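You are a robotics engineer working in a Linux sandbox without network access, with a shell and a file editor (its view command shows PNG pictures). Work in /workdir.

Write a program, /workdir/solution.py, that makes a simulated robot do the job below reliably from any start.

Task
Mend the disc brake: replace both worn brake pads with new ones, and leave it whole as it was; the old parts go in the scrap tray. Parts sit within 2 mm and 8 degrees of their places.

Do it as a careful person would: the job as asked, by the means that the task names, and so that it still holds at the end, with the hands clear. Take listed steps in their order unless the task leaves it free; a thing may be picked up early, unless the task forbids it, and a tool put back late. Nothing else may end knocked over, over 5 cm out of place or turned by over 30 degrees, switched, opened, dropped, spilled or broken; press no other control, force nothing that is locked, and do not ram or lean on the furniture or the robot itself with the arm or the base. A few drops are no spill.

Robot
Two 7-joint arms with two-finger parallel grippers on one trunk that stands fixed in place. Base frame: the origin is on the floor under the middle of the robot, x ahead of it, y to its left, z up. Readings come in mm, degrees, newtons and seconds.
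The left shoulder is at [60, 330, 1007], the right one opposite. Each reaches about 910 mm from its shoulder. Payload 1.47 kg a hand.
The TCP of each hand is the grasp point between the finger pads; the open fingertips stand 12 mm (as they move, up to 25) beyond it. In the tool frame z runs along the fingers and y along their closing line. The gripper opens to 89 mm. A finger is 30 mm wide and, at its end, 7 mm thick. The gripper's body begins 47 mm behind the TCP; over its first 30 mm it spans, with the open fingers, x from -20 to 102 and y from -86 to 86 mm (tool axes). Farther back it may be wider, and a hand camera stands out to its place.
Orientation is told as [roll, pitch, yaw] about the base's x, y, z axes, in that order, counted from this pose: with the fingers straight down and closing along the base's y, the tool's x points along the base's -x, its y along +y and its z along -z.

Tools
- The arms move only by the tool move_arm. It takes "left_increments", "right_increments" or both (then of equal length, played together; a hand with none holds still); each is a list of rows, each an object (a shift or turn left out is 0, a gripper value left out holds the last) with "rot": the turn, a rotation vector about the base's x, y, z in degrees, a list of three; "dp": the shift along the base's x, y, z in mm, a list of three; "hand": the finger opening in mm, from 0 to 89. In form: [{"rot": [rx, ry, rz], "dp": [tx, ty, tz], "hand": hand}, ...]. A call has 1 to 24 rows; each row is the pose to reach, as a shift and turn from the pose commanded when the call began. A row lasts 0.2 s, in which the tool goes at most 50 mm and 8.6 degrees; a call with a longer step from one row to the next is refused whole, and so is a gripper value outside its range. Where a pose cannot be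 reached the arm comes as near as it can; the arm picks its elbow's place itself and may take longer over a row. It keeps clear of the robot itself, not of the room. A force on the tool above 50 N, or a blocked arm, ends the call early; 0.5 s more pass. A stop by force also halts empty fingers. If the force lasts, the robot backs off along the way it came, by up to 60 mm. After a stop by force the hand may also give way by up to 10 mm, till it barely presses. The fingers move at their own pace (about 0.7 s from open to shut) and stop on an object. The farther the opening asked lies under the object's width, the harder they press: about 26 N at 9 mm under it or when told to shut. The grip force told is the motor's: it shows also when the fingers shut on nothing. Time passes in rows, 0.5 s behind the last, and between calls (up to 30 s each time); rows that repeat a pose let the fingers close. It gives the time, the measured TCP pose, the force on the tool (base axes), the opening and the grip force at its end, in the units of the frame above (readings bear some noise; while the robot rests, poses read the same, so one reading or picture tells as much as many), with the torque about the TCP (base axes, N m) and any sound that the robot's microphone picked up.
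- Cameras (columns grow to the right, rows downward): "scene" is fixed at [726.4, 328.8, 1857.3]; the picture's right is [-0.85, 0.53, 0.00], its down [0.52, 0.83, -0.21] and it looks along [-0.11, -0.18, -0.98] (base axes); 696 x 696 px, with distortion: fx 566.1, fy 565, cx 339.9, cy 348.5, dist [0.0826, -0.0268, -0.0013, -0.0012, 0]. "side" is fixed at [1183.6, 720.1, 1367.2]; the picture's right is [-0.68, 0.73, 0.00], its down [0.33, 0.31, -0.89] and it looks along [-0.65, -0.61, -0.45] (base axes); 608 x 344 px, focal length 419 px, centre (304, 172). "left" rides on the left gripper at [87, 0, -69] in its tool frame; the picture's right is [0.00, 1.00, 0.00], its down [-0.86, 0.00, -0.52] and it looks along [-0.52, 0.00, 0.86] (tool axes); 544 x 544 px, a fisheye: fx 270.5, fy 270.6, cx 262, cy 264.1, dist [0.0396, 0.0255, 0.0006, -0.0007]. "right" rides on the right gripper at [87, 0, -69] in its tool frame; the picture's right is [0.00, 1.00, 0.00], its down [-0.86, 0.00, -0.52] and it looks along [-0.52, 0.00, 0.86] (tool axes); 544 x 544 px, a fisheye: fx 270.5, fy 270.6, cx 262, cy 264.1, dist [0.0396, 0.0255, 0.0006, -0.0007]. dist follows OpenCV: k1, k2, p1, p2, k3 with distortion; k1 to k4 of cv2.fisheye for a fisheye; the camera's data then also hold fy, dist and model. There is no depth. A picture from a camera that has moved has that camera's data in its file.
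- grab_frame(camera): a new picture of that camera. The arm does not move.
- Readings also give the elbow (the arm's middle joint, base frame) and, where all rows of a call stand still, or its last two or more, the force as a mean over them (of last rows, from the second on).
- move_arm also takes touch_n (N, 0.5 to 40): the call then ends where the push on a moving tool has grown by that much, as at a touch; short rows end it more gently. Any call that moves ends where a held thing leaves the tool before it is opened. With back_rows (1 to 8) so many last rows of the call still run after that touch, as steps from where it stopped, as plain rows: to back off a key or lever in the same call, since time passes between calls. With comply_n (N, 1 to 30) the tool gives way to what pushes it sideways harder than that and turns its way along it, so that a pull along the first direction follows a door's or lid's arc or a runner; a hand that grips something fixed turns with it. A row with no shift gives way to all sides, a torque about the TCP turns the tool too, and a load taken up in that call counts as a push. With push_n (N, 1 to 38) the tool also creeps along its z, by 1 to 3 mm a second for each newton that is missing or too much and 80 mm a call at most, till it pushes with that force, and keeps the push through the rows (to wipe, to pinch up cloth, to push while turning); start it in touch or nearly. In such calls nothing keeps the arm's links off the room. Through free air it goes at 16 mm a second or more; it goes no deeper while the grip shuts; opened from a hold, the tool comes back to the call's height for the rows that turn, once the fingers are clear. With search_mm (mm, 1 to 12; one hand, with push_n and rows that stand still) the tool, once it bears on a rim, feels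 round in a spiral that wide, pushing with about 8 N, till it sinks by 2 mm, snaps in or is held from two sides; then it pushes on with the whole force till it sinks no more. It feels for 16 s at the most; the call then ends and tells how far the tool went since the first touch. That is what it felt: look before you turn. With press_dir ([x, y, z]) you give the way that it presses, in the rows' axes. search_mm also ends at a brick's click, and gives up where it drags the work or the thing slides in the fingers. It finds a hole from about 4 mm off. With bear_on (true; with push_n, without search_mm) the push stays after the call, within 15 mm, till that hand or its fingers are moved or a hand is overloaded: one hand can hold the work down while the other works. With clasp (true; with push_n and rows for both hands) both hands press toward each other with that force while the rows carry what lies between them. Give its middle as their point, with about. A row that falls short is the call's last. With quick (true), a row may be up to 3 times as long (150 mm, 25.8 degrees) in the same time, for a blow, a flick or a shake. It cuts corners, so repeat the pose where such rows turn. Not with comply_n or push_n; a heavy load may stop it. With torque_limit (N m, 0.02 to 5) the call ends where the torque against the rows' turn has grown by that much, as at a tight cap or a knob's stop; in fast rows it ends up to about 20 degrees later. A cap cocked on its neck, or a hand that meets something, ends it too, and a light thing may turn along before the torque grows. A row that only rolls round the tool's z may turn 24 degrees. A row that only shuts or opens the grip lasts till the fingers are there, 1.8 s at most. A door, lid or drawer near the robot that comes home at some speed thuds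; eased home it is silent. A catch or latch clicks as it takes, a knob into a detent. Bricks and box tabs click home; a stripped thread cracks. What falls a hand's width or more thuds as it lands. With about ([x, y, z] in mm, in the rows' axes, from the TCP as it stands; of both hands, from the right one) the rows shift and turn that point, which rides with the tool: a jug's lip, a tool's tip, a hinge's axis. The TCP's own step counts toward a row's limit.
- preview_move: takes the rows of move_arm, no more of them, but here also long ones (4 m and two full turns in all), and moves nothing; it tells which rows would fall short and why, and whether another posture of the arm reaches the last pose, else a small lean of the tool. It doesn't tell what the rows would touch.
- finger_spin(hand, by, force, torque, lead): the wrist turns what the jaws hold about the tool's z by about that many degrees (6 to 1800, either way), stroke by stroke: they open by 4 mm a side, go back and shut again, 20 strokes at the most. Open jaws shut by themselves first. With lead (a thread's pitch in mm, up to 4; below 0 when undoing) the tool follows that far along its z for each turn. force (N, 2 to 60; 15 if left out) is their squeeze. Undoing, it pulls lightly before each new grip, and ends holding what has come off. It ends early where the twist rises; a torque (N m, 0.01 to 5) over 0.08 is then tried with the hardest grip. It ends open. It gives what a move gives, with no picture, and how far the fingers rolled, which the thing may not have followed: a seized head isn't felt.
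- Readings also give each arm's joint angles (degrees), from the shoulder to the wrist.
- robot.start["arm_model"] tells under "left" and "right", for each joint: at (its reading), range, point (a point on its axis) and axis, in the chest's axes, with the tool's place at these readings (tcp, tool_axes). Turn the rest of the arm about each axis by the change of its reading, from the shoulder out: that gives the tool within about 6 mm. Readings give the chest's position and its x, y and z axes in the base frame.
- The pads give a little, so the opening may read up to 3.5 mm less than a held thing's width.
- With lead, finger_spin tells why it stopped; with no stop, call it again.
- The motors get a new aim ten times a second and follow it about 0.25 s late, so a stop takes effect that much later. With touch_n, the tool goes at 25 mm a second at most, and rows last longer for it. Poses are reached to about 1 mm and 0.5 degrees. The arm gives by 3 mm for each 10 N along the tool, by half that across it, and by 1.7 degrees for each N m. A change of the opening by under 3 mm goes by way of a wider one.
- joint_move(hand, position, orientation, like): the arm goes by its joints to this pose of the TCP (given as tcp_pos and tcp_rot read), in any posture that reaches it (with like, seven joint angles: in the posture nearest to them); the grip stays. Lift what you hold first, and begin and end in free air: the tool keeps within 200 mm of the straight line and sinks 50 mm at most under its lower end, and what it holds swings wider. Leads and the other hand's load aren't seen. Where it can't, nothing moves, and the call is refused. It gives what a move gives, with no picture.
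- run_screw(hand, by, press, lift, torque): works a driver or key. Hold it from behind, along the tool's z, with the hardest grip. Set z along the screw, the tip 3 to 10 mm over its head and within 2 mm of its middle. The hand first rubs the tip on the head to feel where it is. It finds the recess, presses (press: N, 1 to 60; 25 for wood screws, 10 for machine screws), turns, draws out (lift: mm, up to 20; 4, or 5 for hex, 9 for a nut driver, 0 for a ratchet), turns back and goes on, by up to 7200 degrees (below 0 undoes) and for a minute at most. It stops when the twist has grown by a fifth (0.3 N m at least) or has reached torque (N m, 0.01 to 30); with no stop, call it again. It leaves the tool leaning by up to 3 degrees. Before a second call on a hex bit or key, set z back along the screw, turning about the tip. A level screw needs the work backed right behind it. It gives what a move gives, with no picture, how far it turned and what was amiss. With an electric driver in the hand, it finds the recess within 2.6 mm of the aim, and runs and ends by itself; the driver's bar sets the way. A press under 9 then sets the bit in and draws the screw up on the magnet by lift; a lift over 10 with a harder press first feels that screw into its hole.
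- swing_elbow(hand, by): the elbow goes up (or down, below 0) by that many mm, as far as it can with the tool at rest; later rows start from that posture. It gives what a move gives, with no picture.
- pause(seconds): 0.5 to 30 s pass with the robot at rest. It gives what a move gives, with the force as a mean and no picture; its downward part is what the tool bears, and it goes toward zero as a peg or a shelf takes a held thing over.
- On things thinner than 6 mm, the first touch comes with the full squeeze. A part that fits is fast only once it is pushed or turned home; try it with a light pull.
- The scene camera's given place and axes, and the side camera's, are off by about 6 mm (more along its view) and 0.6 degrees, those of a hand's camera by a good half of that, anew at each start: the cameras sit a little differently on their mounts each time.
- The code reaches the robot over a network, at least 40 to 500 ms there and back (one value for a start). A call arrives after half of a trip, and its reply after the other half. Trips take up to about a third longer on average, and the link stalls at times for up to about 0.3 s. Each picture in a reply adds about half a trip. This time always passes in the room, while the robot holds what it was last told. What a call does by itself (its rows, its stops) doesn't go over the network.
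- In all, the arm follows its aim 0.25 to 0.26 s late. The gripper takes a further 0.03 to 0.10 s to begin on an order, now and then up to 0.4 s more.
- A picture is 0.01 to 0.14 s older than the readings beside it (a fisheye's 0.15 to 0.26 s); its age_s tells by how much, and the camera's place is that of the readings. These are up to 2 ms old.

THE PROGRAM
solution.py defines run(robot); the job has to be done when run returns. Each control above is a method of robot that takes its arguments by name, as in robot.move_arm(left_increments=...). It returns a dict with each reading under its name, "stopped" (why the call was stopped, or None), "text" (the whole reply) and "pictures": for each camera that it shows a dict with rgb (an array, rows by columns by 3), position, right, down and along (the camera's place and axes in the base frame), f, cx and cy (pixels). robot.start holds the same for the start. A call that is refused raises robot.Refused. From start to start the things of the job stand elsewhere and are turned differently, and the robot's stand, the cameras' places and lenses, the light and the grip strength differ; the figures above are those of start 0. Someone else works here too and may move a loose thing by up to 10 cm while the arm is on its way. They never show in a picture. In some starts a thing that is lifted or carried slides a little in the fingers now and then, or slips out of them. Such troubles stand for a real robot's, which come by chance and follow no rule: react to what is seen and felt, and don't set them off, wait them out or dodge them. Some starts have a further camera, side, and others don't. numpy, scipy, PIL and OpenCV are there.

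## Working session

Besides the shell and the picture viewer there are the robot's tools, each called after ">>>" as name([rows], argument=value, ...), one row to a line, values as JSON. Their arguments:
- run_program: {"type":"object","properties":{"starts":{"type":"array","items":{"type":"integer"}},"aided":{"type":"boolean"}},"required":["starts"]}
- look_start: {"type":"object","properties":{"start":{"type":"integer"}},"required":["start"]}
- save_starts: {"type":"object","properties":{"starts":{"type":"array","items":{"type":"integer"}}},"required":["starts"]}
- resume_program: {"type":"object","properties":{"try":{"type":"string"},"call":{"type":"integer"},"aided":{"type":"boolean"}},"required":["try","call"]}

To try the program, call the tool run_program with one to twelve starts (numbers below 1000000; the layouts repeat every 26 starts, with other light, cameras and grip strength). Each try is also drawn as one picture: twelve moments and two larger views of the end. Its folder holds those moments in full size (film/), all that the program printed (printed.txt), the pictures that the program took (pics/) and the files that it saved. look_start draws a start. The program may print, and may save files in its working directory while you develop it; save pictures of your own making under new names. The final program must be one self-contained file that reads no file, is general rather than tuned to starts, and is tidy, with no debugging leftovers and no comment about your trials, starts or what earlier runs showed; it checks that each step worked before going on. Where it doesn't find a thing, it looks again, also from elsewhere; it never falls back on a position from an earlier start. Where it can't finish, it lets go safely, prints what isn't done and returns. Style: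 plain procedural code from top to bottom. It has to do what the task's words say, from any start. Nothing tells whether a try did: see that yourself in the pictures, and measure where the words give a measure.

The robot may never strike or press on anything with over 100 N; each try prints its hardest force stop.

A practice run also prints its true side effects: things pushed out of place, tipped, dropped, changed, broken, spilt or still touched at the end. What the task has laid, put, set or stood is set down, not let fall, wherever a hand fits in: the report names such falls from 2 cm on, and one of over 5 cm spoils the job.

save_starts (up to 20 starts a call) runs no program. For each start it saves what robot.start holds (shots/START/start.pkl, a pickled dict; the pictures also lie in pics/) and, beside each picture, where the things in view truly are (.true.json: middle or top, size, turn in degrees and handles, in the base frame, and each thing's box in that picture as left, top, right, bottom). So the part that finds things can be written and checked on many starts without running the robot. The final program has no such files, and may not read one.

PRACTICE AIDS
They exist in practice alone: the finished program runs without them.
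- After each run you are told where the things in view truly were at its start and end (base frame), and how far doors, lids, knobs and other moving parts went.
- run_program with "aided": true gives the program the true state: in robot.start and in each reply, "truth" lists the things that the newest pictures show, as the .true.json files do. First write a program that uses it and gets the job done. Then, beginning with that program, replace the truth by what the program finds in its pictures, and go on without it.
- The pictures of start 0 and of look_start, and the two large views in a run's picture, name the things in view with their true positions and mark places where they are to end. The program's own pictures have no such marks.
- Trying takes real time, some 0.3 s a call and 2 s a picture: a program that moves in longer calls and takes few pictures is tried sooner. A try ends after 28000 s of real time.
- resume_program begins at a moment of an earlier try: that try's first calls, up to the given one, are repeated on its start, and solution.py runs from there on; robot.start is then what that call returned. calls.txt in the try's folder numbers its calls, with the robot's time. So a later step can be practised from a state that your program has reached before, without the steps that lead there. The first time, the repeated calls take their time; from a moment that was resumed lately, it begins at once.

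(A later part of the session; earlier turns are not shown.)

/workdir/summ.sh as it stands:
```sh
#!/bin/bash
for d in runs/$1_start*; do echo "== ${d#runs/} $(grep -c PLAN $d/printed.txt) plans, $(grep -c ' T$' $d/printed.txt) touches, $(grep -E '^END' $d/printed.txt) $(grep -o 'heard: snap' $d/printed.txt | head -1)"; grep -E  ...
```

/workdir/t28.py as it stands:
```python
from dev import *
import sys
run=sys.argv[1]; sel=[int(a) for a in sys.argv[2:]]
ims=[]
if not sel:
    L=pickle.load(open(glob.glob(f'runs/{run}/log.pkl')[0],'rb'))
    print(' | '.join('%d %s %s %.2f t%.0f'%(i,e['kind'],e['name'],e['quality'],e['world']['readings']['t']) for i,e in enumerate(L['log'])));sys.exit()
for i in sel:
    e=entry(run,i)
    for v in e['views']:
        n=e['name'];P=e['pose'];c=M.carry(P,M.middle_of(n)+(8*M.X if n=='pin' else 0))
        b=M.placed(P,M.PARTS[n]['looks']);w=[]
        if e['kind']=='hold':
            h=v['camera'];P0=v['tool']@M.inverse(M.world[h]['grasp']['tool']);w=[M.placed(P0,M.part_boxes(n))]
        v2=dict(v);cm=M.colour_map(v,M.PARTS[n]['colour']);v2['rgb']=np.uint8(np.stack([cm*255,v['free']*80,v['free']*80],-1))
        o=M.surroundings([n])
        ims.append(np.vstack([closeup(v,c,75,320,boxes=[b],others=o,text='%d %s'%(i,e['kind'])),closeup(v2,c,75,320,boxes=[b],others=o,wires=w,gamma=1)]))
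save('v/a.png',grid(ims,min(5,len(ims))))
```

>>> run_program(starts=[104,105,106,107,108,110,111,112,113,114,122,126])

```text
start 104: the program ran to its end; ended at 1045 s after 542 calls; force stops 0; side effects: none; picture: runs/029_start104/film.png
truly, at the start (base frame, mm): pad spacer middle [550.0, 10.0, 920.0], turned -90.0 degrees; new brake pad middle [560.0, -63.0, 835.0], turned 117.0 degrees; new brake pad middle [593.0, 40.0, 833.0], turned 117.0 degrees; pad pin middle [544.0, 10.0, 915.0], turned -90.0 degrees; worn brake pad middle [560.0, 10.0, 911.0], turned -90.0 degrees; worn brake pad middle [540.0, 10.0, 911.0], turned 90.0 degrees; scrap top [427.0, 24.0, 824.0], turned 36.0 degrees; leaflet middle [548.0, 409.0, 953.0], turned -94.0 degrees; scrap tray middle [427.0, 24.0, 835.0], turned 36.0 degrees
truly, at the end (base frame, mm): pad spacer middle [550.0, 11.0, 920.0], turned -90.0 degrees; new brake pad middle [559.0, 10.0, 911.0], turned -90.0 degrees; new brake pad middle [541.0, 10.0, 911.0], turned 90.0 degrees; pad pin middle [544.0, 10.0, 915.0], turned -90.0 degrees; worn brake pad middle [447.0, 38.0, 830.0], turned -54.0 degrees; worn brake pad middle [408.0, 9.0, 830.0], turned 175.0 degrees; scrap top [428.0, 24.0, 824.0], turned 36.0 degrees; leaflet middle [548.0, 409.0, 953.0], turned -94.0 degrees
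truly, parts that move: spray bottle trigger turns from 0 (shut) to 20 (open) degrees: -0 at the start, -0 to -0 on the way, -0 at the end; sliding jaw slides from 0 (shut) to 125 (open) mm: 0 at the start, 0 to 0 on the way, 0 at the end
.17  -0.37 117.56] err [-16.62  -0.37   0.  ] F [-0.2  0.7 -0.2] w 11.0 26.7 3.5 T
1030.6    slide [-33.27  -0.03 117.46] err [-4.72 -0.03 -0.1 ] F [-8.3 -3.2  2.3] w 11.0 26.8 13.2  heard: snap
1037.8   shows pin 0.62
The brake has its new pads, and the worn ones are in the scrap tray.
END 1044.7

start 105: the program ran to its end; ended at 774 s after 427 calls; force stops 0; side effects: none; picture: runs/029_start105/film.png
truly, at the start (base frame, mm): pad spacer middle [400.0, 60.0, 920.0], turned -90.0 degrees; new brake pad middle [380.0, 137.0, 832.0], turned 108.0 degrees; new brake pad middle [272.0, -100.0, 835.0], turned -28.0 degrees; pad pin middle [394.0, 60.0, 915.0], turned -90.0 degrees; worn brake pad middle [410.0, 60.0, 911.0], turned -90.0 degrees; worn brake pad middle [390.0, 60.0, 911.0], turned 90.0 degrees; scrap top [285.0, 195.0, 824.0], turned -90.0 degrees; spray bottle trigger middle [630.0, -119.0, 1000.0], turned to -0.0 degrees (shut 0.0, open 20.0); leaflet middle [504.0, 421.0, 953.0], turned -88.0 degrees; scrap tray middle [285.0, 195.0, 835.0], turned -90.0 degrees; spray bottle middle [620.0, -90.0, 932.0], turned 110.0 degrees; slide gauge middle [711.0, 240.0, 826.0], turned -90.0 degrees; sliding jaw middle [728.0, 301.0, 828.0], slid to 0.0 (shut 0.0, open 125.0)
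truly, at the end (base frame, mm): pad spacer middle [405.0, -65.0, 854.0], turned -90.0 degrees; new brake pad middle [409.0, 60.0, 911.0], turned -90.0 degrees; new brake pad middle [388.0, -29.0, 833.0], turned -14.0 degrees; pad pin middle [278.0, -65.0, 842.0], turned -90.0 degrees; worn brake pad middle [285.0, 226.0, 830.0], turned 0.0 degrees; worn brake pad middle [284.0, 174.0, 830.0], turned -180.0 degrees; scrap top [285.0, 196.0, 824.0], turned -90.0 degrees; leaflet middle [504.0, 421.0, 953.0], turned -88.0 degrees; scrap tray middle [285.0, 196.0, 835.0], turned -90.0 degrees
truly, parts that move: spray bottle trigger turns from 0 (shut) to 20 (open) degrees: -0 at the start, -0 to -0 on the way, -0 at the end; sliding jaw slides from 0 (shut) to 125 (open) mm: 0 at the start, 0 to 0 on the way, 0 at the end
back: there is no way to move the first new pad
 746.1   locate first new pad [ -18.3  -109.39   17.17] x[ 0.37 -0.08 -0.93] z[0.23 0.97 0.01] q0.92 cpu2
 746.1 Setback: there is no way to move the first new pad
Not done: first new pad to the brake, spacer to the brake, pin to the brake
END  774.2

start 106: the program ran to its end; ended at 1110 s after 612 calls; force stops 0; side effects: none; picture: runs/029_start106/film.png
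truly, at the start (base frame, mm): pad spacer middle [660.0, -100.0, 920.0], turned 180.0 degrees; new brake pad middle [689.0, -63.0, 835.0], turned -37.0 degrees; new brake pad middle [481.0, 1.0, 828.0], turned -179.0 degrees; pad pin middle [660.0, -95.0, 915.0], turned 180.0 degrees; worn brake pad middle [660.0, -110.0, 911.0], turned 180.0 degrees; worn brake pad middle [660.0, -91.0, 911.0], turned 0.0 degrees; scrap top [795.0, 15.0, 824.0], turned 180.0 degrees; spray bottle trigger middle [481.0, -331.0, 1000.0], turned to -0.0 degrees (shut 0.0, open 20.0); spray bottle middle [510.0, -320.0, 932.0], turned 20.0 degrees
truly, at the end (base frame, mm): pad spacer middle [661.0, -100.0, 920.0], turned -180.0 degrees; new brake pad middle [660.0, -91.0, 911.0], turned 0.0 degrees; new brake pad middle [660.0, -109.0, 911.0], turned 180.0 degrees; pad pin middle [660.0, -94.0, 915.0], turned -180.0 degrees; worn brake pad middle [766.0, 28.0, 830.0], turned 89.0 degrees; worn brake pad middle [824.0, 18.0, 827.0], turned 91.0 degrees; scrap top [796.0, 16.0, 824.0], turned -179.0 degrees; spray bottle trigger middle [481.0, -331.0, 1000.0], turned to -0.0 degrees (shut 0.0, open 20.0); spray bottle middle [510.0, -320.0, 932.0], turned 20.0 degrees; parts brush middle [560.0, -460.0, 837.0], turned -170.0 degrees
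truly, parts that move: spray bottle trigger turns from 0 (shut) to 20 (open) degrees: -0 at the start, -0 to -0 on the way, -0 at the end; sliding jaw slides from 0 (shut) to 125 (open) mm: 0 at the start, 0 to 0 on the way, 0 at the end
.83  -0.02 117.25] err [-16.06  -0.02   0.  ] F [-0.4  0.7  0.1] w 10.9 28.1 3.5 T
1099.2    slide [-33.63  -0.55 117.75] err [-5.86 -0.55  0.5 ] F [-6.7  0.   0.9] w 10.9 27.4 13.2  heard: snap
1106.1   shows pin 0.52
The brake has its new pads, and the worn ones are in the scrap tray.
END 1110.4

start 107: the program ran to its end; ended at 734 s after 396 calls; force stops 0; side effects: none; picture: runs/029_start107/film.png
truly, at the start (base frame, mm): pad spacer middle [660.0, 50.0, 920.0], turned 180.0 degrees; new brake pad middle [530.0, -38.0, 827.0], turned 163.0 degrees; new brake pad middle [482.0, 148.0, 831.0], turned 47.0 degrees; pad pin middle [660.0, 55.0, 915.0], turned 180.0 degrees; worn brake pad middle [660.0, 40.0, 911.0], turned 180.0 degrees; worn brake pad middle [660.0, 59.0, 911.0], turned 0.0 degrees; scrap top [675.0, -48.0, 824.0], turned 98.0 degrees; spray bottle trigger middle [481.0, -181.0, 1000.0], turned to -0.0 degrees (shut 0.0, open 20.0); spray bottle middle [510.0, -170.0, 932.0], turned 20.0 degrees; parts brush middle [560.0, -310.0, 837.0], turned -170.0 degrees
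truly, at the end (base frame, mm): pad spacer middle [660.0, 50.0, 920.0], turned 180.0 degrees; new brake pad middle [660.0, 59.0, 911.0], turned 0.0 degrees; new brake pad middle [660.0, 41.0, 911.0], turned 180.0 degrees; pad pin middle [660.0, 55.0, 915.0], turned 180.0 degrees; worn brake pad middle [682.0, -78.0, 827.0], turned 8.0 degrees; worn brake pad middle [675.0, -27.0, 830.0], turned -173.0 degrees; scrap top [675.0, -48.0, 824.0], turned 98.0 degrees; spray bottle trigger middle [481.0, -181.0, 1000.0], turned to -0.0 degrees (shut 0.0, open 20.0); grip paste tin middle [540.0, -470.0, 833.0], turned 180.0 degrees
truly, parts that move: spray bottle trigger turns from 0 (shut) to 20 (open) degrees: -0 at the start, -0 to -0 on the way, -0 at the end; sliding jaw slides from 0 (shut) to 125 (open) mm: 0 at the start, 0 to 0 on the way, 0 at the end
slide [-32.3    0.02 117.37] err [-4.44  0.02  0.  ] F [-6.6 -2.8  1. ] w 10.9 27.8 13.2  heard: snap
 703.0   shows pin 0.00
 719.9   locate pin [-16.81   0.27  94.39] x[1.   0.02 0.05] z[-0.05 -0.    1.  ] q0.98 cpu6
The brake has its new pads, and the worn ones are in the scrap tray.
END  733.7

start 108: the program ran to its end; ended at 671 s after 357 calls; force stops 0; side effects: none; picture: runs/029_start108/film.png
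truly, at the start (base frame, mm): pad spacer middle [573.0, -431.0, 920.0], turned 135.0 degrees; new brake pad middle [678.0, -405.0, 827.0], turned 32.0 degrees; new brake pad middle [615.0, -253.0, 826.0], turned -80.0 degrees; pad pin middle [577.0, -427.0, 915.0], turned 135.0 degrees; worn brake pad middle [566.0, -438.0, 911.0], turned 135.0 degrees; worn brake pad middle [580.0, -425.0, 911.0], turned -45.0 degrees; scrap top [435.0, -392.0, 824.0], turned 136.0 degrees; spray bottle trigger middle [283.0, -468.0, 1000.0], turned to -0.0 degrees (shut 0.0, open 20.0); spray bottle middle [311.0, -481.0, 932.0], turned -25.0 degrees; scrap tray middle [435.0, -392.0, 835.0], turned 136.0 degrees; parts brush middle [247.0, -615.0, 837.0], turned 145.0 degrees
truly, at the end (base frame, mm): pad spacer middle [573.0, -432.0, 920.0], turned 135.0 degrees; new brake pad middle [579.0, -425.0, 911.0], turned -45.0 degrees; new brake pad middle [566.0, -438.0, 911.0], turned 135.0 degrees; pad pin middle [577.0, -427.0, 915.0], turned 135.0 degrees; worn brake pad middle [412.0, -373.0, 830.0], turned 48.0 degrees; worn brake pad middle [446.0, -418.0, 830.0], turned -178.0 degrees; scrap top [435.0, -393.0, 824.0], turned 136.0 degrees; spray bottle trigger middle [283.0, -468.0, 1000.0], turned to -0.0 degrees (shut 0.0, open 20.0); spray bottle middle [311.0, -481.0, 932.0], turned -25.0 degrees; scrap tray middle [435.0, -393.0, 835.0], turned 136.0 degrees; parts brush middle [247.0, -615.0, 837.0], turned 145.0 degrees
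truly, parts that move: spray bottle trigger turns from 0 (shut) to 20 (open) degrees: -0 at the start, -0 to -0 on the way, -0 at the end; sliding jaw slides from 0 (shut) to 125 (open) mm: 0 at the start, 0 to 0 on the way, 0 at the end
.42   0.14 117.84] err [-16.71   0.14   0.3 ] F [-1.5  0.1 -1. ] w 10.7 28.0 3.5 T
 660.9    slide [-32.78  -0.5  118.14] err [-5.07 -0.5   0.6 ] F [-8.   2.5 -2.1] w 10.7 27.7 13.2  heard: snap
 667.7   shows pin 0.53
The brake has its new pads, and the worn ones are in the scrap tray.
END  670.8

start 110: the program ran to its end; ended at 982 s after 439 calls; force stops 0; side effects: none; picture: runs/029_start110/film.png
truly, at the start (base frame, mm): pad spacer middle [550.0, 10.0, 920.0], turned -90.0 degrees; new brake pad middle [400.0, -171.0, 833.0], turned 40.0 degrees; new brake pad middle [612.0, -136.0, 827.0], turned 74.0 degrees; pad pin middle [544.0, 10.0, 915.0], turned -90.0 degrees; worn brake pad middle [560.0, 10.0, 911.0], turned -90.0 degrees; worn brake pad middle [540.0, 10.0, 911.0], turned 90.0 degrees; scrap top [435.0, 145.0, 824.0], turned -90.0 degrees; scrap tray middle [435.0, 145.0, 835.0], turned -90.0 degrees; leaflet middle [626.0, 304.0, 953.0], turned -89.0 degrees
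truly, at the end (base frame, mm): pad spacer middle [550.0, 11.0, 920.0], turned -90.0 degrees; new brake pad middle [541.0, 10.0, 911.0], turned 90.0 degrees; new brake pad middle [559.0, 10.0, 911.0], turned -90.0 degrees; pad pin middle [545.0, 10.0, 915.0], turned -90.0 degrees; worn brake pad middle [433.0, 176.0, 830.0], turned 0.0 degrees; worn brake pad middle [441.0, 126.0, 830.0], turned -134.0 degrees; scrap top [435.0, 146.0, 824.0], turned -90.0 degrees
truly, parts that move: spray bottle trigger turns from 0 (shut) to 20 (open) degrees: -0 at the start, -0 to -0 on the way, -0 at the end; sliding jaw slides from 0 (shut) to 125 (open) mm: 0 at the start, 0 to 0 on the way, 0 at the end
32  -0.23 118.  ] err [-22.19  -0.23   0.1 ] F [ 1.9  0.5 -0.2] w 11.0 27.1 3.5 T
 967.9    slide [-33.02  -0.08 118.1 ] err [-4.89 -0.08  0.2 ] F [-1.3  0.2  0.3] w 11.0 27.0 13.2 T heard: snap
 975.3   shows pin 0.54
The brake has its new pads, and the worn ones are in the scrap tray.
END  982.0

start 111: the program ran to its end; ended at 904 s after 504 calls; force stops 0; side effects: none; picture: runs/029_start111/film.png
truly, at the start (base frame, mm): pad spacer middle [550.0, 10.0, 920.0], turned -90.0 degrees; new brake pad middle [586.0, -124.0, 831.0], turned -176.0 degrees; new brake pad middle [447.0, 37.0, 827.0], turned 99.0 degrees; pad pin middle [544.0, 10.0, 915.0], turned -90.0 degrees; worn brake pad middle [560.0, 10.0, 911.0], turned -90.0 degrees; worn brake pad middle [540.0, 10.0, 911.0], turned 90.0 degrees; scrap top [435.0, 145.0, 824.0], turned -90.0 degrees; scrap tray middle [435.0, 145.0, 835.0], turned -90.0 degrees; leaflet middle [605.0, 382.0, 953.0], turned -98.0 degrees
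truly, at the end (base frame, mm): pad spacer middle [551.0, 11.0, 920.0], turned -90.0 degrees; new brake pad middle [559.0, 10.0, 911.0], turned -90.0 degrees; new brake pad middle [541.0, 10.0, 911.0], turned 90.0 degrees; pad pin middle [545.0, 10.0, 915.0], turned -90.0 degrees; worn brake pad middle [435.0, 176.0, 830.0], turned 0.0 degrees; worn brake pad middle [441.0, 127.0, 830.0], turned -134.0 degrees; scrap top [436.0, 145.0, 824.0], turned -90.0 degrees; leaflet middle [605.0, 382.0, 953.0], turned -98.0 degrees
truly, parts that move: spray bottle trigger turns from 0 (shut) to 20 (open) degrees: -0 at the start, -0 to -0 on the way, -0 at the end; sliding jaw slides from 0 (shut) to 125 (open) mm: 0 at the start, 0 to 0 on the way, 0 at the end
  -0.35 117.93] err [-23.34  -0.35   0.  ] F [ 0.9  0.6 -0.6] w 10.5 28.1 3.5 T
 891.2    slide [-33.24  -0.27 117.03] err [-5.54 -0.27 -0.9 ] F [-11.3  -2.6   1.6] w 10.5 27.5 13.2  heard: snap
 898.0   shows pin 0.57
The brake has its new pads, and the worn ones are in the scrap tray.
END  904.3

start 112: the program ran to its end; ended at 752 s after 354 calls; force stops 1, the hardest at 57 N; side effects: none; picture: runs/029_start112/film.png
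truly, at the start (base frame, mm): pad spacer middle [550.0, -190.0, 920.0], turned -90.0 degrees; new brake pad middle [584.0, -235.0, 833.0], turned -79.0 degrees; new brake pad middle [458.0, -146.0, 827.0], turned -61.0 degrees; pad pin middle [544.0, -190.0, 915.0], turned -90.0 degrees; worn brake pad middle [560.0, -190.0, 911.0], turned -90.0 degrees; worn brake pad middle [540.0, -190.0, 911.0], turned 90.0 degrees; scrap top [636.0, -144.0, 824.0], turned 87.0 degrees; leaflet middle [527.0, 163.0, 953.0], turned -84.0 degrees; scrap tray middle [636.0, -144.0, 835.0], turned 87.0 degrees; spray bottle trigger middle [780.0, -369.0, 1000.0], turned to -0.0 degrees (shut 0.0, open 20.0)
truly, at the end (base frame, mm): pad spacer middle [550.0, -190.0, 920.0], turned -90.0 degrees; new brake pad middle [541.0, -190.0, 911.0], turned 90.0 degrees; new brake pad middle [559.0, -190.0, 911.0], turned -90.0 degrees; pad pin middle [544.0, -190.0, 915.0], turned -90.0 degrees; worn brake pad middle [638.0, -115.0, 830.0], turned -3.0 degrees; worn brake pad middle [628.0, -164.0, 830.0], turned 132.0 degrees; scrap top [636.0, -144.0, 824.0], turned 87.0 degrees
truly, parts that move: spray bottle trigger turns from 0 (shut) to 20 (open) degrees: -0 at the start, -0 to -0 on the way, -0 at the end; sliding jaw slides from 0 (shut) to 125 (open) mm: 0 at the start, 0 to 0 on the way, 0 at the end
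  -0.18 116.72] err [-22.23  -0.18  -0.79] F [ 1.8 -0.1 -0.9] w 11.0 27.7 3.5 T
 738.3    slide [-32.74  -0.16 117.52] err [-4.83 -0.16  0.01] F [-11.2  -0.9   2.8] w 11.0 27.7 13.2  heard: snap
 746.2   shows pin 0.51
The brake has its new pads, and the worn ones are in the scrap tray.
END  752.1

start 113: the program ran to its end; ended at 536 s after 308 calls; force stops 0; side effects: none; picture: runs/029_start113/film.png
truly, at the start (base frame, mm): pad spacer middle [650.0, 10.0, 920.0], turned -90.0 degrees; new brake pad middle [487.0, -136.0, 833.0], turned -131.0 degrees; new brake pad middle [543.0, 4.0, 827.0], turned -90.0 degrees; pad pin middle [644.0, 10.0, 915.0], turned -90.0 degrees; worn brake pad middle [660.0, 10.0, 911.0], turned -90.0 degrees; worn brake pad middle [640.0, 10.0, 911.0], turned 90.0 degrees; scrap top [535.0, 145.0, 824.0], turned -90.0 degrees; scrap tray middle [535.0, 145.0, 835.0], turned -90.0 degrees
truly, at the end (base frame, mm): pad spacer middle [650.0, 10.0, 920.0], turned -90.0 degrees; new brake pad middle [641.0, 10.0, 911.0], turned 90.0 degrees; new brake pad middle [659.0, 10.0, 911.0], turned -90.0 degrees; pad pin middle [645.0, 10.0, 915.0], turned -90.0 degrees; worn brake pad middle [533.0, 175.0, 827.0], turned -180.0 degrees; worn brake pad middle [542.0, 125.0, 830.0], turned -135.0 degrees; scrap top [535.0, 144.0, 824.0], turned -90.0 degrees
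truly, parts that move: spray bottle trigger turns from 0 (shut) to 20 (open) degrees: -0 at the start, -0 to -0 on the way, -0 at the end; sliding jaw slides from 0 (shut) to 125 (open) mm: 0 at the start, 0 to 0 on the way, 0 at the end
.65  -0.01 117.42] err [-22.26  -0.01   0.2 ] F [ 2.4  1.1 -0.3] w 10.9 23.0 3.5 T
 523.7    slide [-33.65   0.43 117.02] err [-5.26  0.43 -0.2 ] F [-9.9 -3.6  2.5] w 11.3 23.4 13.2  heard: snap
 530.3   shows pin 0.26
The brake has its new pads, and the worn ones are in the scrap tray.
END  535.5

start 114: the program ran to its end; ended at 797 s after 443 calls; force stops 0; side effects: none; picture: runs/029_start114/film.png
truly, at the start (base frame, mm): pad spacer middle [537.0, -99.0, 920.0], turned -135.0 degrees; new brake pad middle [470.0, -137.0, 835.0], turned 56.0 degrees; new brake pad middle [473.0, -9.0, 827.0], turned 129.0 degrees; pad pin middle [533.0, -95.0, 915.0], turned -135.0 degrees; worn brake pad middle [544.0, -106.0, 911.0], turned -135.0 degrees; worn brake pad middle [531.0, -92.0, 911.0], turned 45.0 degrees; scrap top [552.0, 78.0, 824.0], turned -135.0 degrees; spray bottle trigger middle [574.0, -388.0, 1000.0], turned to -0.0 degrees (shut 0.0, open 20.0); scrap tray middle [552.0, 78.0, 835.0], turned -135.0 degrees; spray bottle middle [587.0, -361.0, 932.0], turned 65.0 degrees
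truly, at the end (base frame, mm): pad spacer middle [537.0, -99.0, 920.0], turned -135.0 degrees; new brake pad middle [531.0, -92.0, 911.0], turned 45.0 degrees; new brake pad middle [544.0, -105.0, 911.0], turned -135.0 degrees; pad pin middle [533.0, -95.0, 915.0], turned 45.0 degrees; worn brake pad middle [574.0, 100.0, 830.0], turned -45.0 degrees; worn brake pad middle [542.0, 63.0, 830.0], turned -180.0 degrees; scrap top [553.0, 78.0, 824.0], turned -135.0 degrees; spray bottle trigger middle [574.0, -388.0, 1000.0], turned to -0.0 degrees (shut 0.0, open 20.0); spray bottle middle [587.0, -361.0, 932.0], turned 65.0 degrees
truly, parts that move: spray bottle trigger turns from 0 (shut) to 20 (open) degrees: -0 at the start, -0 to -0 on the way, -0 at the end; sliding jaw slides from 0 (shut) to 125 (open) mm: 0 at the start, 0 to 0 on the way, 0 at the end
.55   0.08 117.38] err [-16.73   0.08   0.  ] F [-0.2  0.4  0.1] w 10.9 28.1 3.5 T
 787.9    slide [-33.55   0.09 117.38] err [-5.73  0.09  0.  ] F [-6.1 -2.  -1. ] w 10.9 28.1 13.2  heard: snap
 794.8   shows pin 0.54
The brake has its new pads, and the worn ones are in the scrap tray.
END  797.1

start 122: the program ran to its end; ended at 710 s after 384 calls; force stops 0; side effects: none; picture: runs/029_start122/film.png
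truly, at the start (base frame, mm): pad spacer middle [600.0, 60.0, 920.0], turned -90.0 degrees; new brake pad middle [607.0, -3.0, 849.0], turned -64.0 degrees; new brake pad middle [455.0, -130.0, 830.0], turned 123.0 degrees; pad pin middle [594.0, 60.0, 915.0], turned -90.0 degrees; worn brake pad middle [610.0, 60.0, 911.0], turned -90.0 degrees; worn brake pad middle [590.0, 60.0, 911.0], turned 90.0 degrees; scrap top [485.0, 195.0, 824.0], turned -90.0 degrees; scrap tray middle [485.0, 195.0, 835.0], turned -90.0 degrees
truly, at the end (base frame, mm): pad spacer middle [600.0, 60.0, 920.0], turned -90.0 degrees; new brake pad middle [609.0, 60.0, 911.0], turned -90.0 degrees; new brake pad middle [591.0, 60.0, 911.0], turned 90.0 degrees; pad pin middle [595.0, 60.0, 915.0], turned -90.0 degrees; worn brake pad middle [483.0, 225.0, 827.0], turned -178.0 degrees; worn brake pad middle [485.0, 172.0, 830.0], turned -179.0 degrees; scrap top [485.0, 195.0, 824.0], turned -90.0 degrees
truly, parts that move: spray bottle trigger turns from 0 (shut) to 20 (open) degrees: -0 at the start, -0 to -0 on the way, -0 at the end; sliding jaw slides from 0 (shut) to 125 (open) mm: 0 at the start, 0 to 0 on the way, 0 at the end
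63  -0.19 116.98] err [-22.47  -0.19  -0.2 ] F [ 1.1 -0.9  0.6] w 11.0 27.8 3.5 T
 698.3    slide [-33.43  -0.3  116.98] err [-5.27 -0.3  -0.2 ] F [ 0.4 -0.3  0.6] w 11.0 27.8 13.2 T heard: snap
 704.5   shows pin 0.55
The brake has its new pads, and the worn ones are in the scrap tray.
END  710.0

start 126: the program ran to its end; ended at 687 s after 363 calls; force stops 0; side effects: none; picture: runs/029_start126/film.png
truly, at the start (base frame, mm): pad spacer middle [467.0, -467.0, 920.0], turned 135.0 degrees; new brake pad middle [471.0, -574.0, 827.0], turned -128.0 degrees; new brake pad middle [414.0, -268.0, 833.0], turned -3.0 degrees; pad pin middle [471.0, -463.0, 915.0], turned 135.0 degrees; worn brake pad middle [460.0, -473.0, 911.0], turned 135.0 degrees; worn brake pad middle [473.0, -460.0, 911.0], turned -45.0 degrees; scrap top [562.0, -401.0, 824.0], turned 178.0 degrees; spray bottle trigger middle [177.0, -503.0, 1000.0], turned to -0.0 degrees (shut 0.0, open 20.0); spray bottle middle [205.0, -516.0, 932.0], turned -25.0 degrees; scrap tray middle [562.0, -401.0, 835.0], turned 178.0 degrees; parts brush middle [141.0, -651.0, 837.0], turned 145.0 degrees
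truly, at the end (base frame, mm): pad spacer middle [467.0, -466.0, 920.0], turned 135.0 degrees; new brake pad middle [460.0, -473.0, 911.0], turned 135.0 degrees; new brake pad middle [473.0, -460.0, 911.0], turned -45.0 degrees; pad pin middle [471.0, -463.0, 915.0], turned 135.0 degrees; worn brake pad middle [588.0, -391.0, 830.0], turned -47.0 degrees; worn brake pad middle [542.0, -406.0, 830.0], turned 134.0 degrees; scrap top [562.0, -401.0, 824.0], turned 178.0 degrees; spray bottle trigger middle [177.0, -503.0, 1000.0], turned to -0.0 degrees (shut 0.0, open 20.0); spray bottle middle [205.0, -516.0, 932.0], turned -25.0 degrees; parts brush middle [141.0, -651.0, 837.0], turned 145.0 degrees
truly, parts that move: spray bottle trigger turns from 0 (shut) to 20 (open) degrees: -0 at the start, -0 to -0 on the way, -0 at the end; sliding jaw slides from 0 (shut) to 125 (open) mm: 0 at the start, 0 to 0 on the way, 0 at the end
.79  -0.12 118.41] err [-16.66  -0.12   0.4 ] F [-0.7 -0.1  0.8] w 10.6 28.0 3.5 T
 677.5    slide [-32.23  -0.25 118.81] err [-5.1  -0.25  0.8 ] F [-9.1 -0.   0.1] w 10.6 27.4 13.2  heard: snap
 684.4   shows pin 0.57
The brake has its new pads, and the worn ones are in the scrap tray.
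END  687.3
```

```bash
cd /workdir; [ -d src_029 ] || cp -r src src_029; ./summ.sh 029
```

```text
== 029_start104 16 plans, 74 touches, END 1044.7 heard: snap
 363.9 Setback: the first new pad has slid in the fingers
 699.0 Setback: the first new pad did not go into its place
 704.0 Setback: the first new pad has slid in the fingers
== 029_start105 12 plans, 23 touches, END  774.2 
 204.5 Setback: the first new pad did not go into its place
 454.6 Setback: the right arm was stopped on its way: stopped (right hand): the held thing left the tool; the commanded pose is now the measured one
 503.3 Setback: there is no way to move the first new pad
 598.0 Setback: the second new pad has slid in the fingers
 680.2 Setback: there is no way to move the first new pad
 710.6 Setback: there is no way to move the first new pad
 746.1 Setback: there is no way to move the first new pad
Not done: first new pad to the brake, spacer to the brake, pin to the brake
== 029_start106 22 plans, 39 touches, END 1110.4 heard: snap
 210.2 Setback: the first worn pad has slid in the fingers
 216.3 Setback: the first worn pad has slid in the fingers
 221.7 Setback: the first worn pad has slid in the fingers
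 243.2 Setback: the right arm was stopped on its way: stopped (right hand): the held thing left the tool; the commanded pose is now the measured one
 534.4 Setback: the right arm was stopped on its way: stopped (right hand): the held thing left the tool; the commanded pose is now the measured one
 612.7 Setback: the right arm was stopped on its way: stopped (right hand): the held thing left the tool; the commanded pose is now the measured one
 796.9 Setback: the second new pad has slid in the fingers
 856.2 Setback: the second new pad did not go into its place
== 029_start107 13 plans, 20 touches, END  733.7 heard: snap
 224.8 Setback: the first worn pad has slid in the fingers
== 029_start108 12 plans, 12 touches, END  670.8 heard: snap
== 029_start110 16 plans, 14 touches, END  982.0 heard: snap
 373.9 Setback: the first new pad has slid in the fingers
 733.5 Setback: the right arm was stopped on its way: stopped (right hand): the held thing left the tool; the commanded pose is now the measured one
== 029_start111 15 plans, 26 touches, END  904.3 heard: snap
 156.3 Setback: the right arm was stopped on its way: stopped (right hand): the held thing left the tool; the commanded pose is now the measured one
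 281.7 Setback: the second new pad is no longer where it was
 359.0 REFUSED [ 30.  19.  -4. 132.  11. -22.  -6.] [ 37. -16. -13. 142. -18.  20. -93.] it found no way there; nothing moved
== 029_start112 12 plans, 9 touches, END  752.1 heard: snap
 444.6 Setback: the left arm was stopped on its way: stopped (left hand): the force on the tool passed its limit at 57 N (the readings are from after the stop); the commanded pose is now the measured 
== 029_start113 10 plans, 13 touches, END  535.5 heard: snap
 292.1 REFUSED [33. 28.  0. 77. -9. 62. 36.] [ 54.  46.   0.  62. -30.  79. -73.] it found no way there; nothing moved
== 029_start114 14 plans, 26 touches, END  797.1 heard: snap
 380.1 Setback: the first new pad has slid in the fingers
 687.0 Setback: the pin has slipped out
== 029_start122 12 plans, 38 touches, END  710.0 heard: snap
 223.7 Setback: the first worn pad has slid in the fingers
== 029_start126 12 plans, 14 touches, END  687.3 heard: snap
```

```bash
cd /workdir; grep -v '^ *$' runs/029_start105/printed.txt | grep -E "locate|PLAN|Setb|hold|slide" | cut -c1-165 | grep -v "worn" | awk '$1<150 || $1>330'
```

```text
  60.5   locate first new pad [-118.   -141.22   12.08] x[-0.04 -0.1   0.99] z[-0.47 -0.87 -0.11] q1.25 cpu2
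  77.3   locate second new pad [-40.06  70.24  11.47] x[0.1  0.26 0.96] z[ 0.95  0.27 -0.17] q1.20 cpu3
  77.3 PLAN first new pad -> bench right g0 th105f b2 a7 [-128.59   16.49    3.92] x[ 0.03 -0.08  1.  ] z[ 0.37 -0.92 -0.09] cpu14
 105.5    slide [-137.38 -177.37   37.21] err [-0.04 -0.08  0.3 ] F [ 0.3 -0.7 -0.4] w 33.9 26.1  
 111.0   hold first new pad [-0.3  0.  -0.4 -1.3] lead [ 0.2 -0.4 -0.5] q1.09/1.09
 116.9    slide [-113.32  -20.96   29.71] err [0.08 0.16 5.89] F [-0.4  0.2  0.7] w 33.9 25.9 2.5 T
 132.8   locate first new pad [-128.21   17.06    3.51] x[ 0.04 -0.07  1.  ] z[ 0.37 -0.93 -0.08] q1.12 cpu3
 132.8 PLAN first new pad -> rack right g0 th45f b4 a-10 [ -39.93 -125.14    8.3 ] x[-1.  0.  0.] z[0. 0. 1.] cpu1
 149.1    slide [-110.62  -26.56   27.91] err [ 0.28 -0.16  0.51] F [ 0.6 -0.2 -0.2] w 34.0 26.1  
 344.1    slide [ 24.87  -0.32 118.21] err [ 0.5  -0.32  0.23] F [ 0.2 -0.3  1.2] w 33.9 25.4  
 358.1    slide [-115.17  147.24   46.61] err [0.81 0.18 6.62] F [ 0.4 -0.8  1.1] w 33.9 25.7 2.5 T
 395.2    slide [-17.63   0.17 122.11] err [0.68 0.17 0.63] F [-0.   0.7  0.1] w 33.7 26.3  
 414.3    slide [-116.16  134.74   41.81] err [-0.33  0.66  5.97] F [0.6 0.  0.7] w 33.7 25.8 2.5 T
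 431.1 PLAN first new pad -> brake right g0 th0f b8 a0 [ 4.2  0.  70. ] x[1. 0. 0.] z[0. 0. 1.] cpu2
 447.5    slide [ -48.4  -124.54   62.41] err [-0.35  0.05  0.7 ] F [0. 0. 1.] w 34.2 25.5  
 454.6 Setback: the right arm was stopped on its way: stopped (right hand): the held thing left the tool; the commanded pose is now the measured one
 467.3   locate first new pad [-12.55 -30.91  90.57] x[-0.94 -0.34  0.06] z[ 0.21 -0.69 -0.69] q0.05 cpu2
 467.3   locate first new pad [-13.35 -31.33  82.45] x[-0.87 -0.46  0.18] z[ 0.31 -0.79 -0.53] q0.10 cpu2
 467.3   locate first new pad [-13.53 -29.15  89.18] x[-0.86 -0.47  0.18] z[ 0.38 -0.84 -0.4 ] q0.07 cpu2
 467.3   locate first new pad [-13.92 -28.88  93.35] x[-0.85 -0.5   0.17] z[ 0.39 -0.81 -0.44] q0.04 cpu2
 503.3   locate first new pad [ -18.34 -109.42   17.  ] x[ 0.38 -0.08 -0.92] z[0.23 0.97 0.01] q1.01 cpu2
 503.3 Setback: there is no way to move the first new pad
 503.3 PLAN second new pad -> bench right g2 th90f b4 a-3 [-64.8    0.24   3.92] x[-0.08 -0.02  1.  ] z[-0.96 -0.27 -0.09] cpu8
 541.8    slide [ 2.25 73.87 34.81] err [ 0.24 -1.06 -0.17] F [ 0.1  0.5 -0.7] w 10.0 25.5  
 551.6   hold second new pad [-0.1  0.1 -0.4  2.4] lead [ 0.1  0.3 -0.2] q1.11/1.11
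 557.3    slide [-106.43    3.34   28.51] err [ 0.11 -0.34  6.18] F [-0.7  0.1 -0.8] w 10.0 25.8 2.5 T
 571.6   locate second new pad [-64.75  -0.08   3.48] x[-0.08 -0.02  1.  ] z[-0.96 -0.27 -0.09] q1.09 cpu2
 571.6 PLAN second new pad -> rack right g0 th45f b4 a-10 [ -39.93 -125.14    8.3 ] x[-1.  0.  0.] z[0. 0. 1.] cpu0
 586.8    slide [-110.13  -12.26   27.81] err [-0.28  0.31  0.41] F [ 0.6  0.  -0.5] w 33.8 25.5  
 598.0   hold second new pad [ 0.7 -0.2  4.6  2. ] lead [ 1.7 -0.1 -4.3] q1.09/1.09
 598.0 Setback: the second new pad has slid in the fingers
 600.1 PLAN second new pad -> rack right g0 th47f b-1 a-9 [ -39.93 -125.14    8.3 ] x[-1.  0.  0.] z[0. 0. 1.] cpu0
 602.0   hold second new pad [-0.  -0.2 -0.   0.3] lead [-0.2 -0.2 -0.1] q1.03/1.03
 608.5    slide [ -70.6  -125.25   55.51] err [ 0.49 -0.12  1.76] F [ 0.9 -0.1  1. ] w 33.8 26.1 3.5 T
 622.0   locate second new pad [ -39.85 -124.97    7.97] x[-1.    0.   -0.04] z[-0.04 -0.    1.  ] q1.19 cpu2
 622.0 PLAN second new pad -> brake right g0 th0f b6 a0 [ 4.2  0.  70. ] x[1. 0. 0.] z[0. 0. 1.] cpu2
 637.4    slide [ -47.7  -125.24   63.41] err [ 0.29 -0.29 -0.32] F [-0.5 -0.4 -0.6] w 34.0 26.4  
 646.1   hold second new pad [-0.6 -0.2 -0.  -0. ] lead [-0.6  0.2  0. ] q1.17/1.17
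 657.2    slide [  9.87  -0.13 125.81] err [ 0.2  -0.13  3.02] F [ 0.5 -0.5  0.3] w 34.0 26.1 3.5 T
 680.2   locate first new pad [ -18.33 -109.6    16.48] x[ 0.4  -0.07 -0.92] z[0.22 0.97 0.03] q1.08 cpu2
 680.2 Setback: there is no way to move the first new pad
 710.6   locate first new pad [ -18.49 -109.48   16.33] x[ 0.39 -0.06 -0.92] z[0.23 0.97 0.03] q1.04 cpu2
 710.6 Setback: there is no way to move the first new pad
 746.1   locate first new pad [ -18.3  -109.39   17.17] x[ 0.37 -0.08 -0.93] z[0.23 0.97 0.01] q0.92 cpu2
 746.1 Setback: there is no way to move the first new pad
```

```bash
cd /workdir; export OMP_NUM_THREADS=1; grep -v '^ *$' runs/029_start112/printed.txt | cut -c1-330 | awk '$1>330 && $1<560 || /CAL/'; grep -n -B3 -A3 "44[0-9]\.[0-9]" runs/029_start112/calls.txt | cut -c1-260 | head -40; python3 t28.py 029_start105 | tr '|' '\n' | grep "t503"; ls runs/029_start112/film | head -30; ls runs/029_start112/pics | tr '\n' ' '
```

```text
CAL 26 26 0.14 [ 1.53 -1.37  0.37  0.03  0.31 -0.08  0.12 -0.23  0.19  0.63  0.02 -0.05 -0.02]
 339.4   locate second worn pad [61.56 12.01  4.69] x[0.01 0.02 1.  ] z[ 0.74  0.67 -0.02] q1.32 cpu3
 339.4 PLAN first new pad -> bench right g3 th75 b1 a-3 [-65.83 -33.76   3.92] x[-0.09 -0.01  1.  ] z[-0.98 -0.16 -0.09] cpu12
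 361.1   shows first new pad 0.81
 368.0    slide [ 21.82 -67.32  36.71] err [ 0.47  0.18 -0.36] F [-0.2  0.2  0.6] w 9.8 27.4  
 377.3   hold first new pad [-0.2  0.1 -0.1  0.7] lead [-0.2  0.  -0. ] q0.77/0.78
 384.4    slide [-101.88  -58.85   29.41] err [-0.33  0.49  5.77] F [ 0.5 -1.   0.5] w 9.8 28.3 2.5 T
 404.1   locate first new pad [-65.98 -33.3    3.15] x[-0.08 -0.02  1.  ] z[-0.98 -0.16 -0.09] q1.11 cpu2
 404.1 PLAN first new pad -> rack left g0 th45f b4 a-10 [ -39.98 -125.04    8.3 ] x[-1.  0.  0.] z[0. 0. 1.] cpu1
CAL 35 35 0.119 [ 0.71 -4.82 -5.87 -0.47 -0.1   0.16  0.    0.01 -0.01 -0.11  0.    0.01 -0.02]
 444.6 Setback: the left arm was stopped on its way: stopped (left hand): the force on the tool passed its limit at 57 N (the readings are from after the stop); the commanded pose is now the measured one
 446.4 PLAN first new pad -> rack left g0 th45f b4 a-10 [ -83.97 -125.      8.3 ] x[-1.  0.  0.] z[0. 0. 1.] cpu1
 453.6   shows first new pad 0.90
 460.9    slide [-111.89  -41.36   27.32] err [ 0.16 -0.08 -0.08] F [ 1.  -0.4  0.3] w 34.1 27.6  
 471.8   hold first new pad [-0.6  0.2 -0.1  0.7] lead [-0.   0.2  0.3] q0.98/0.98
 500.0   locate first new pad [ -83.21 -125.01    8.24] x[-1.    0.   -0.06] z[-0.06 -0.01  1.  ] q1.21 cpu2
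 500.0 PLAN first new pad -> brake left g5 th30f b-1 a9 [-4.2  0.  70. ] x[-1.  0.  0.] z[0. 0. 1.] cpu1
 513.4   shows first new pad 0.94
 520.5    slide [ -91.38 -125.34   59.32] err [ 0.16 -0.12  0.64] F [-1.7  0.3  0.8] w 34.2 27.7  
 526.5   hold first new pad [-0.3  0.1  0.3 -0.6] lead [ 0.7  0.1 -0.1] q1.04/1.04
 538.5    slide [-10.14  -0.03 123.02] err [-0.57 -0.03  4.54] F [-0.6 -0.1 -0.4] w 34.2 27.9 3.5 T
 548.4   shows first new pad 0.80
 548.4 PLAN second new pad -> rack left g0 th45f b4 a-10 [ -39.97 -125.02    8.3 ] x[-1.  0.  0.] z[0. 0. 1.] cpu0
 558.8   shows second new pad 0.89
200-200 437.5 s joint_move
201-201 438.9 s pause
202-202 439.2 s grab_frame
203:203 442.6 s move_arm
204:204 444.6 s joint_move
205:205 446.4 s pause
206:206 448.4 s move_arm
207-207 452.2 s joint_move
208-208 453.6 s pause
209-209 453.9 s grab_frame
 22 locate first new pad 1.01 t503 
00_0s.png
01_31s.png
02_54s.png
03_96s.png
04_130s.png
05_175s.png
06_220s.png
07_280s.png
08_356s.png
09_497s.png
10_616s.png
11_752s.png
000_left.json 000_left.png 000_right.json 000_right.png 000_scene.json 000_scene.png 000_side.json 000_side.png 003_scene.json 003_scene.png 006_right.json 006_right.png 011_right.json 011_right.png 015_right.json 015_right.png 019_right.json 019_right.png 023_right.json 023_right.png 027_right.json 027_right.png 031_right.json 031_right.png 036_right.json 036_right.png 041_right.json 041_right.png 046_right.json 046_right.png 051_right.json 051_right.png 056_right.json 056_right.png 061_right.json 061_right.png 065_right.json 065_right.png 078_right.json 078_right.png 088_right.json 088_right.png 091_right.json 091_right.png 096_right.json 096_right.png 110_right.json 110_right.png 119_right.json 119_right.png 123_right.json 123_right.png 126_right.json 126_right.png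 139_right.json 139_right.png 148_right.json 148_right.png 152_right.json 152_right.png 155_right.json 155_right.png 169_right.json 169_right.png 178_right.json 178_right.png 183_right.json 183_right.png 186_right.json 186_right.png 192_right.json 192_right.png 203_right.json 203_right.png 211_right.json 211_right.png 215_right.json 215_right.png 218_right.json 218_right.png 224_left.json 224_left.png 229_left.json 229_left.png 232_left.json 232_left.png 235_left.json 235_left.png 238_left.json 238_left.png 246_left.json 246_left.png 256_left.json 256_left.png 265_left.json 265_left.png 268_left.json 268_left.png 273_left.json 273_left.png 278_left.json 278_left.png 287_left.json 287_left.png 296_left.json 296_left.png 302_left.json 302_left.png 311_left.json 311_left.png 320_left.json 320_left.png 323_left.json 323_left.png 326_left.json 326_left.png 334_right.json 334_right.png 343_right.json 343_right.png 353_right.json 353_right.png 358_right.json 358_right.png 367_right.json 367_right.png 377_right.json 377_right.png 381_right.json 381_right.png 390_right.json 390_right.png 398_right.json 398_right.png 
```

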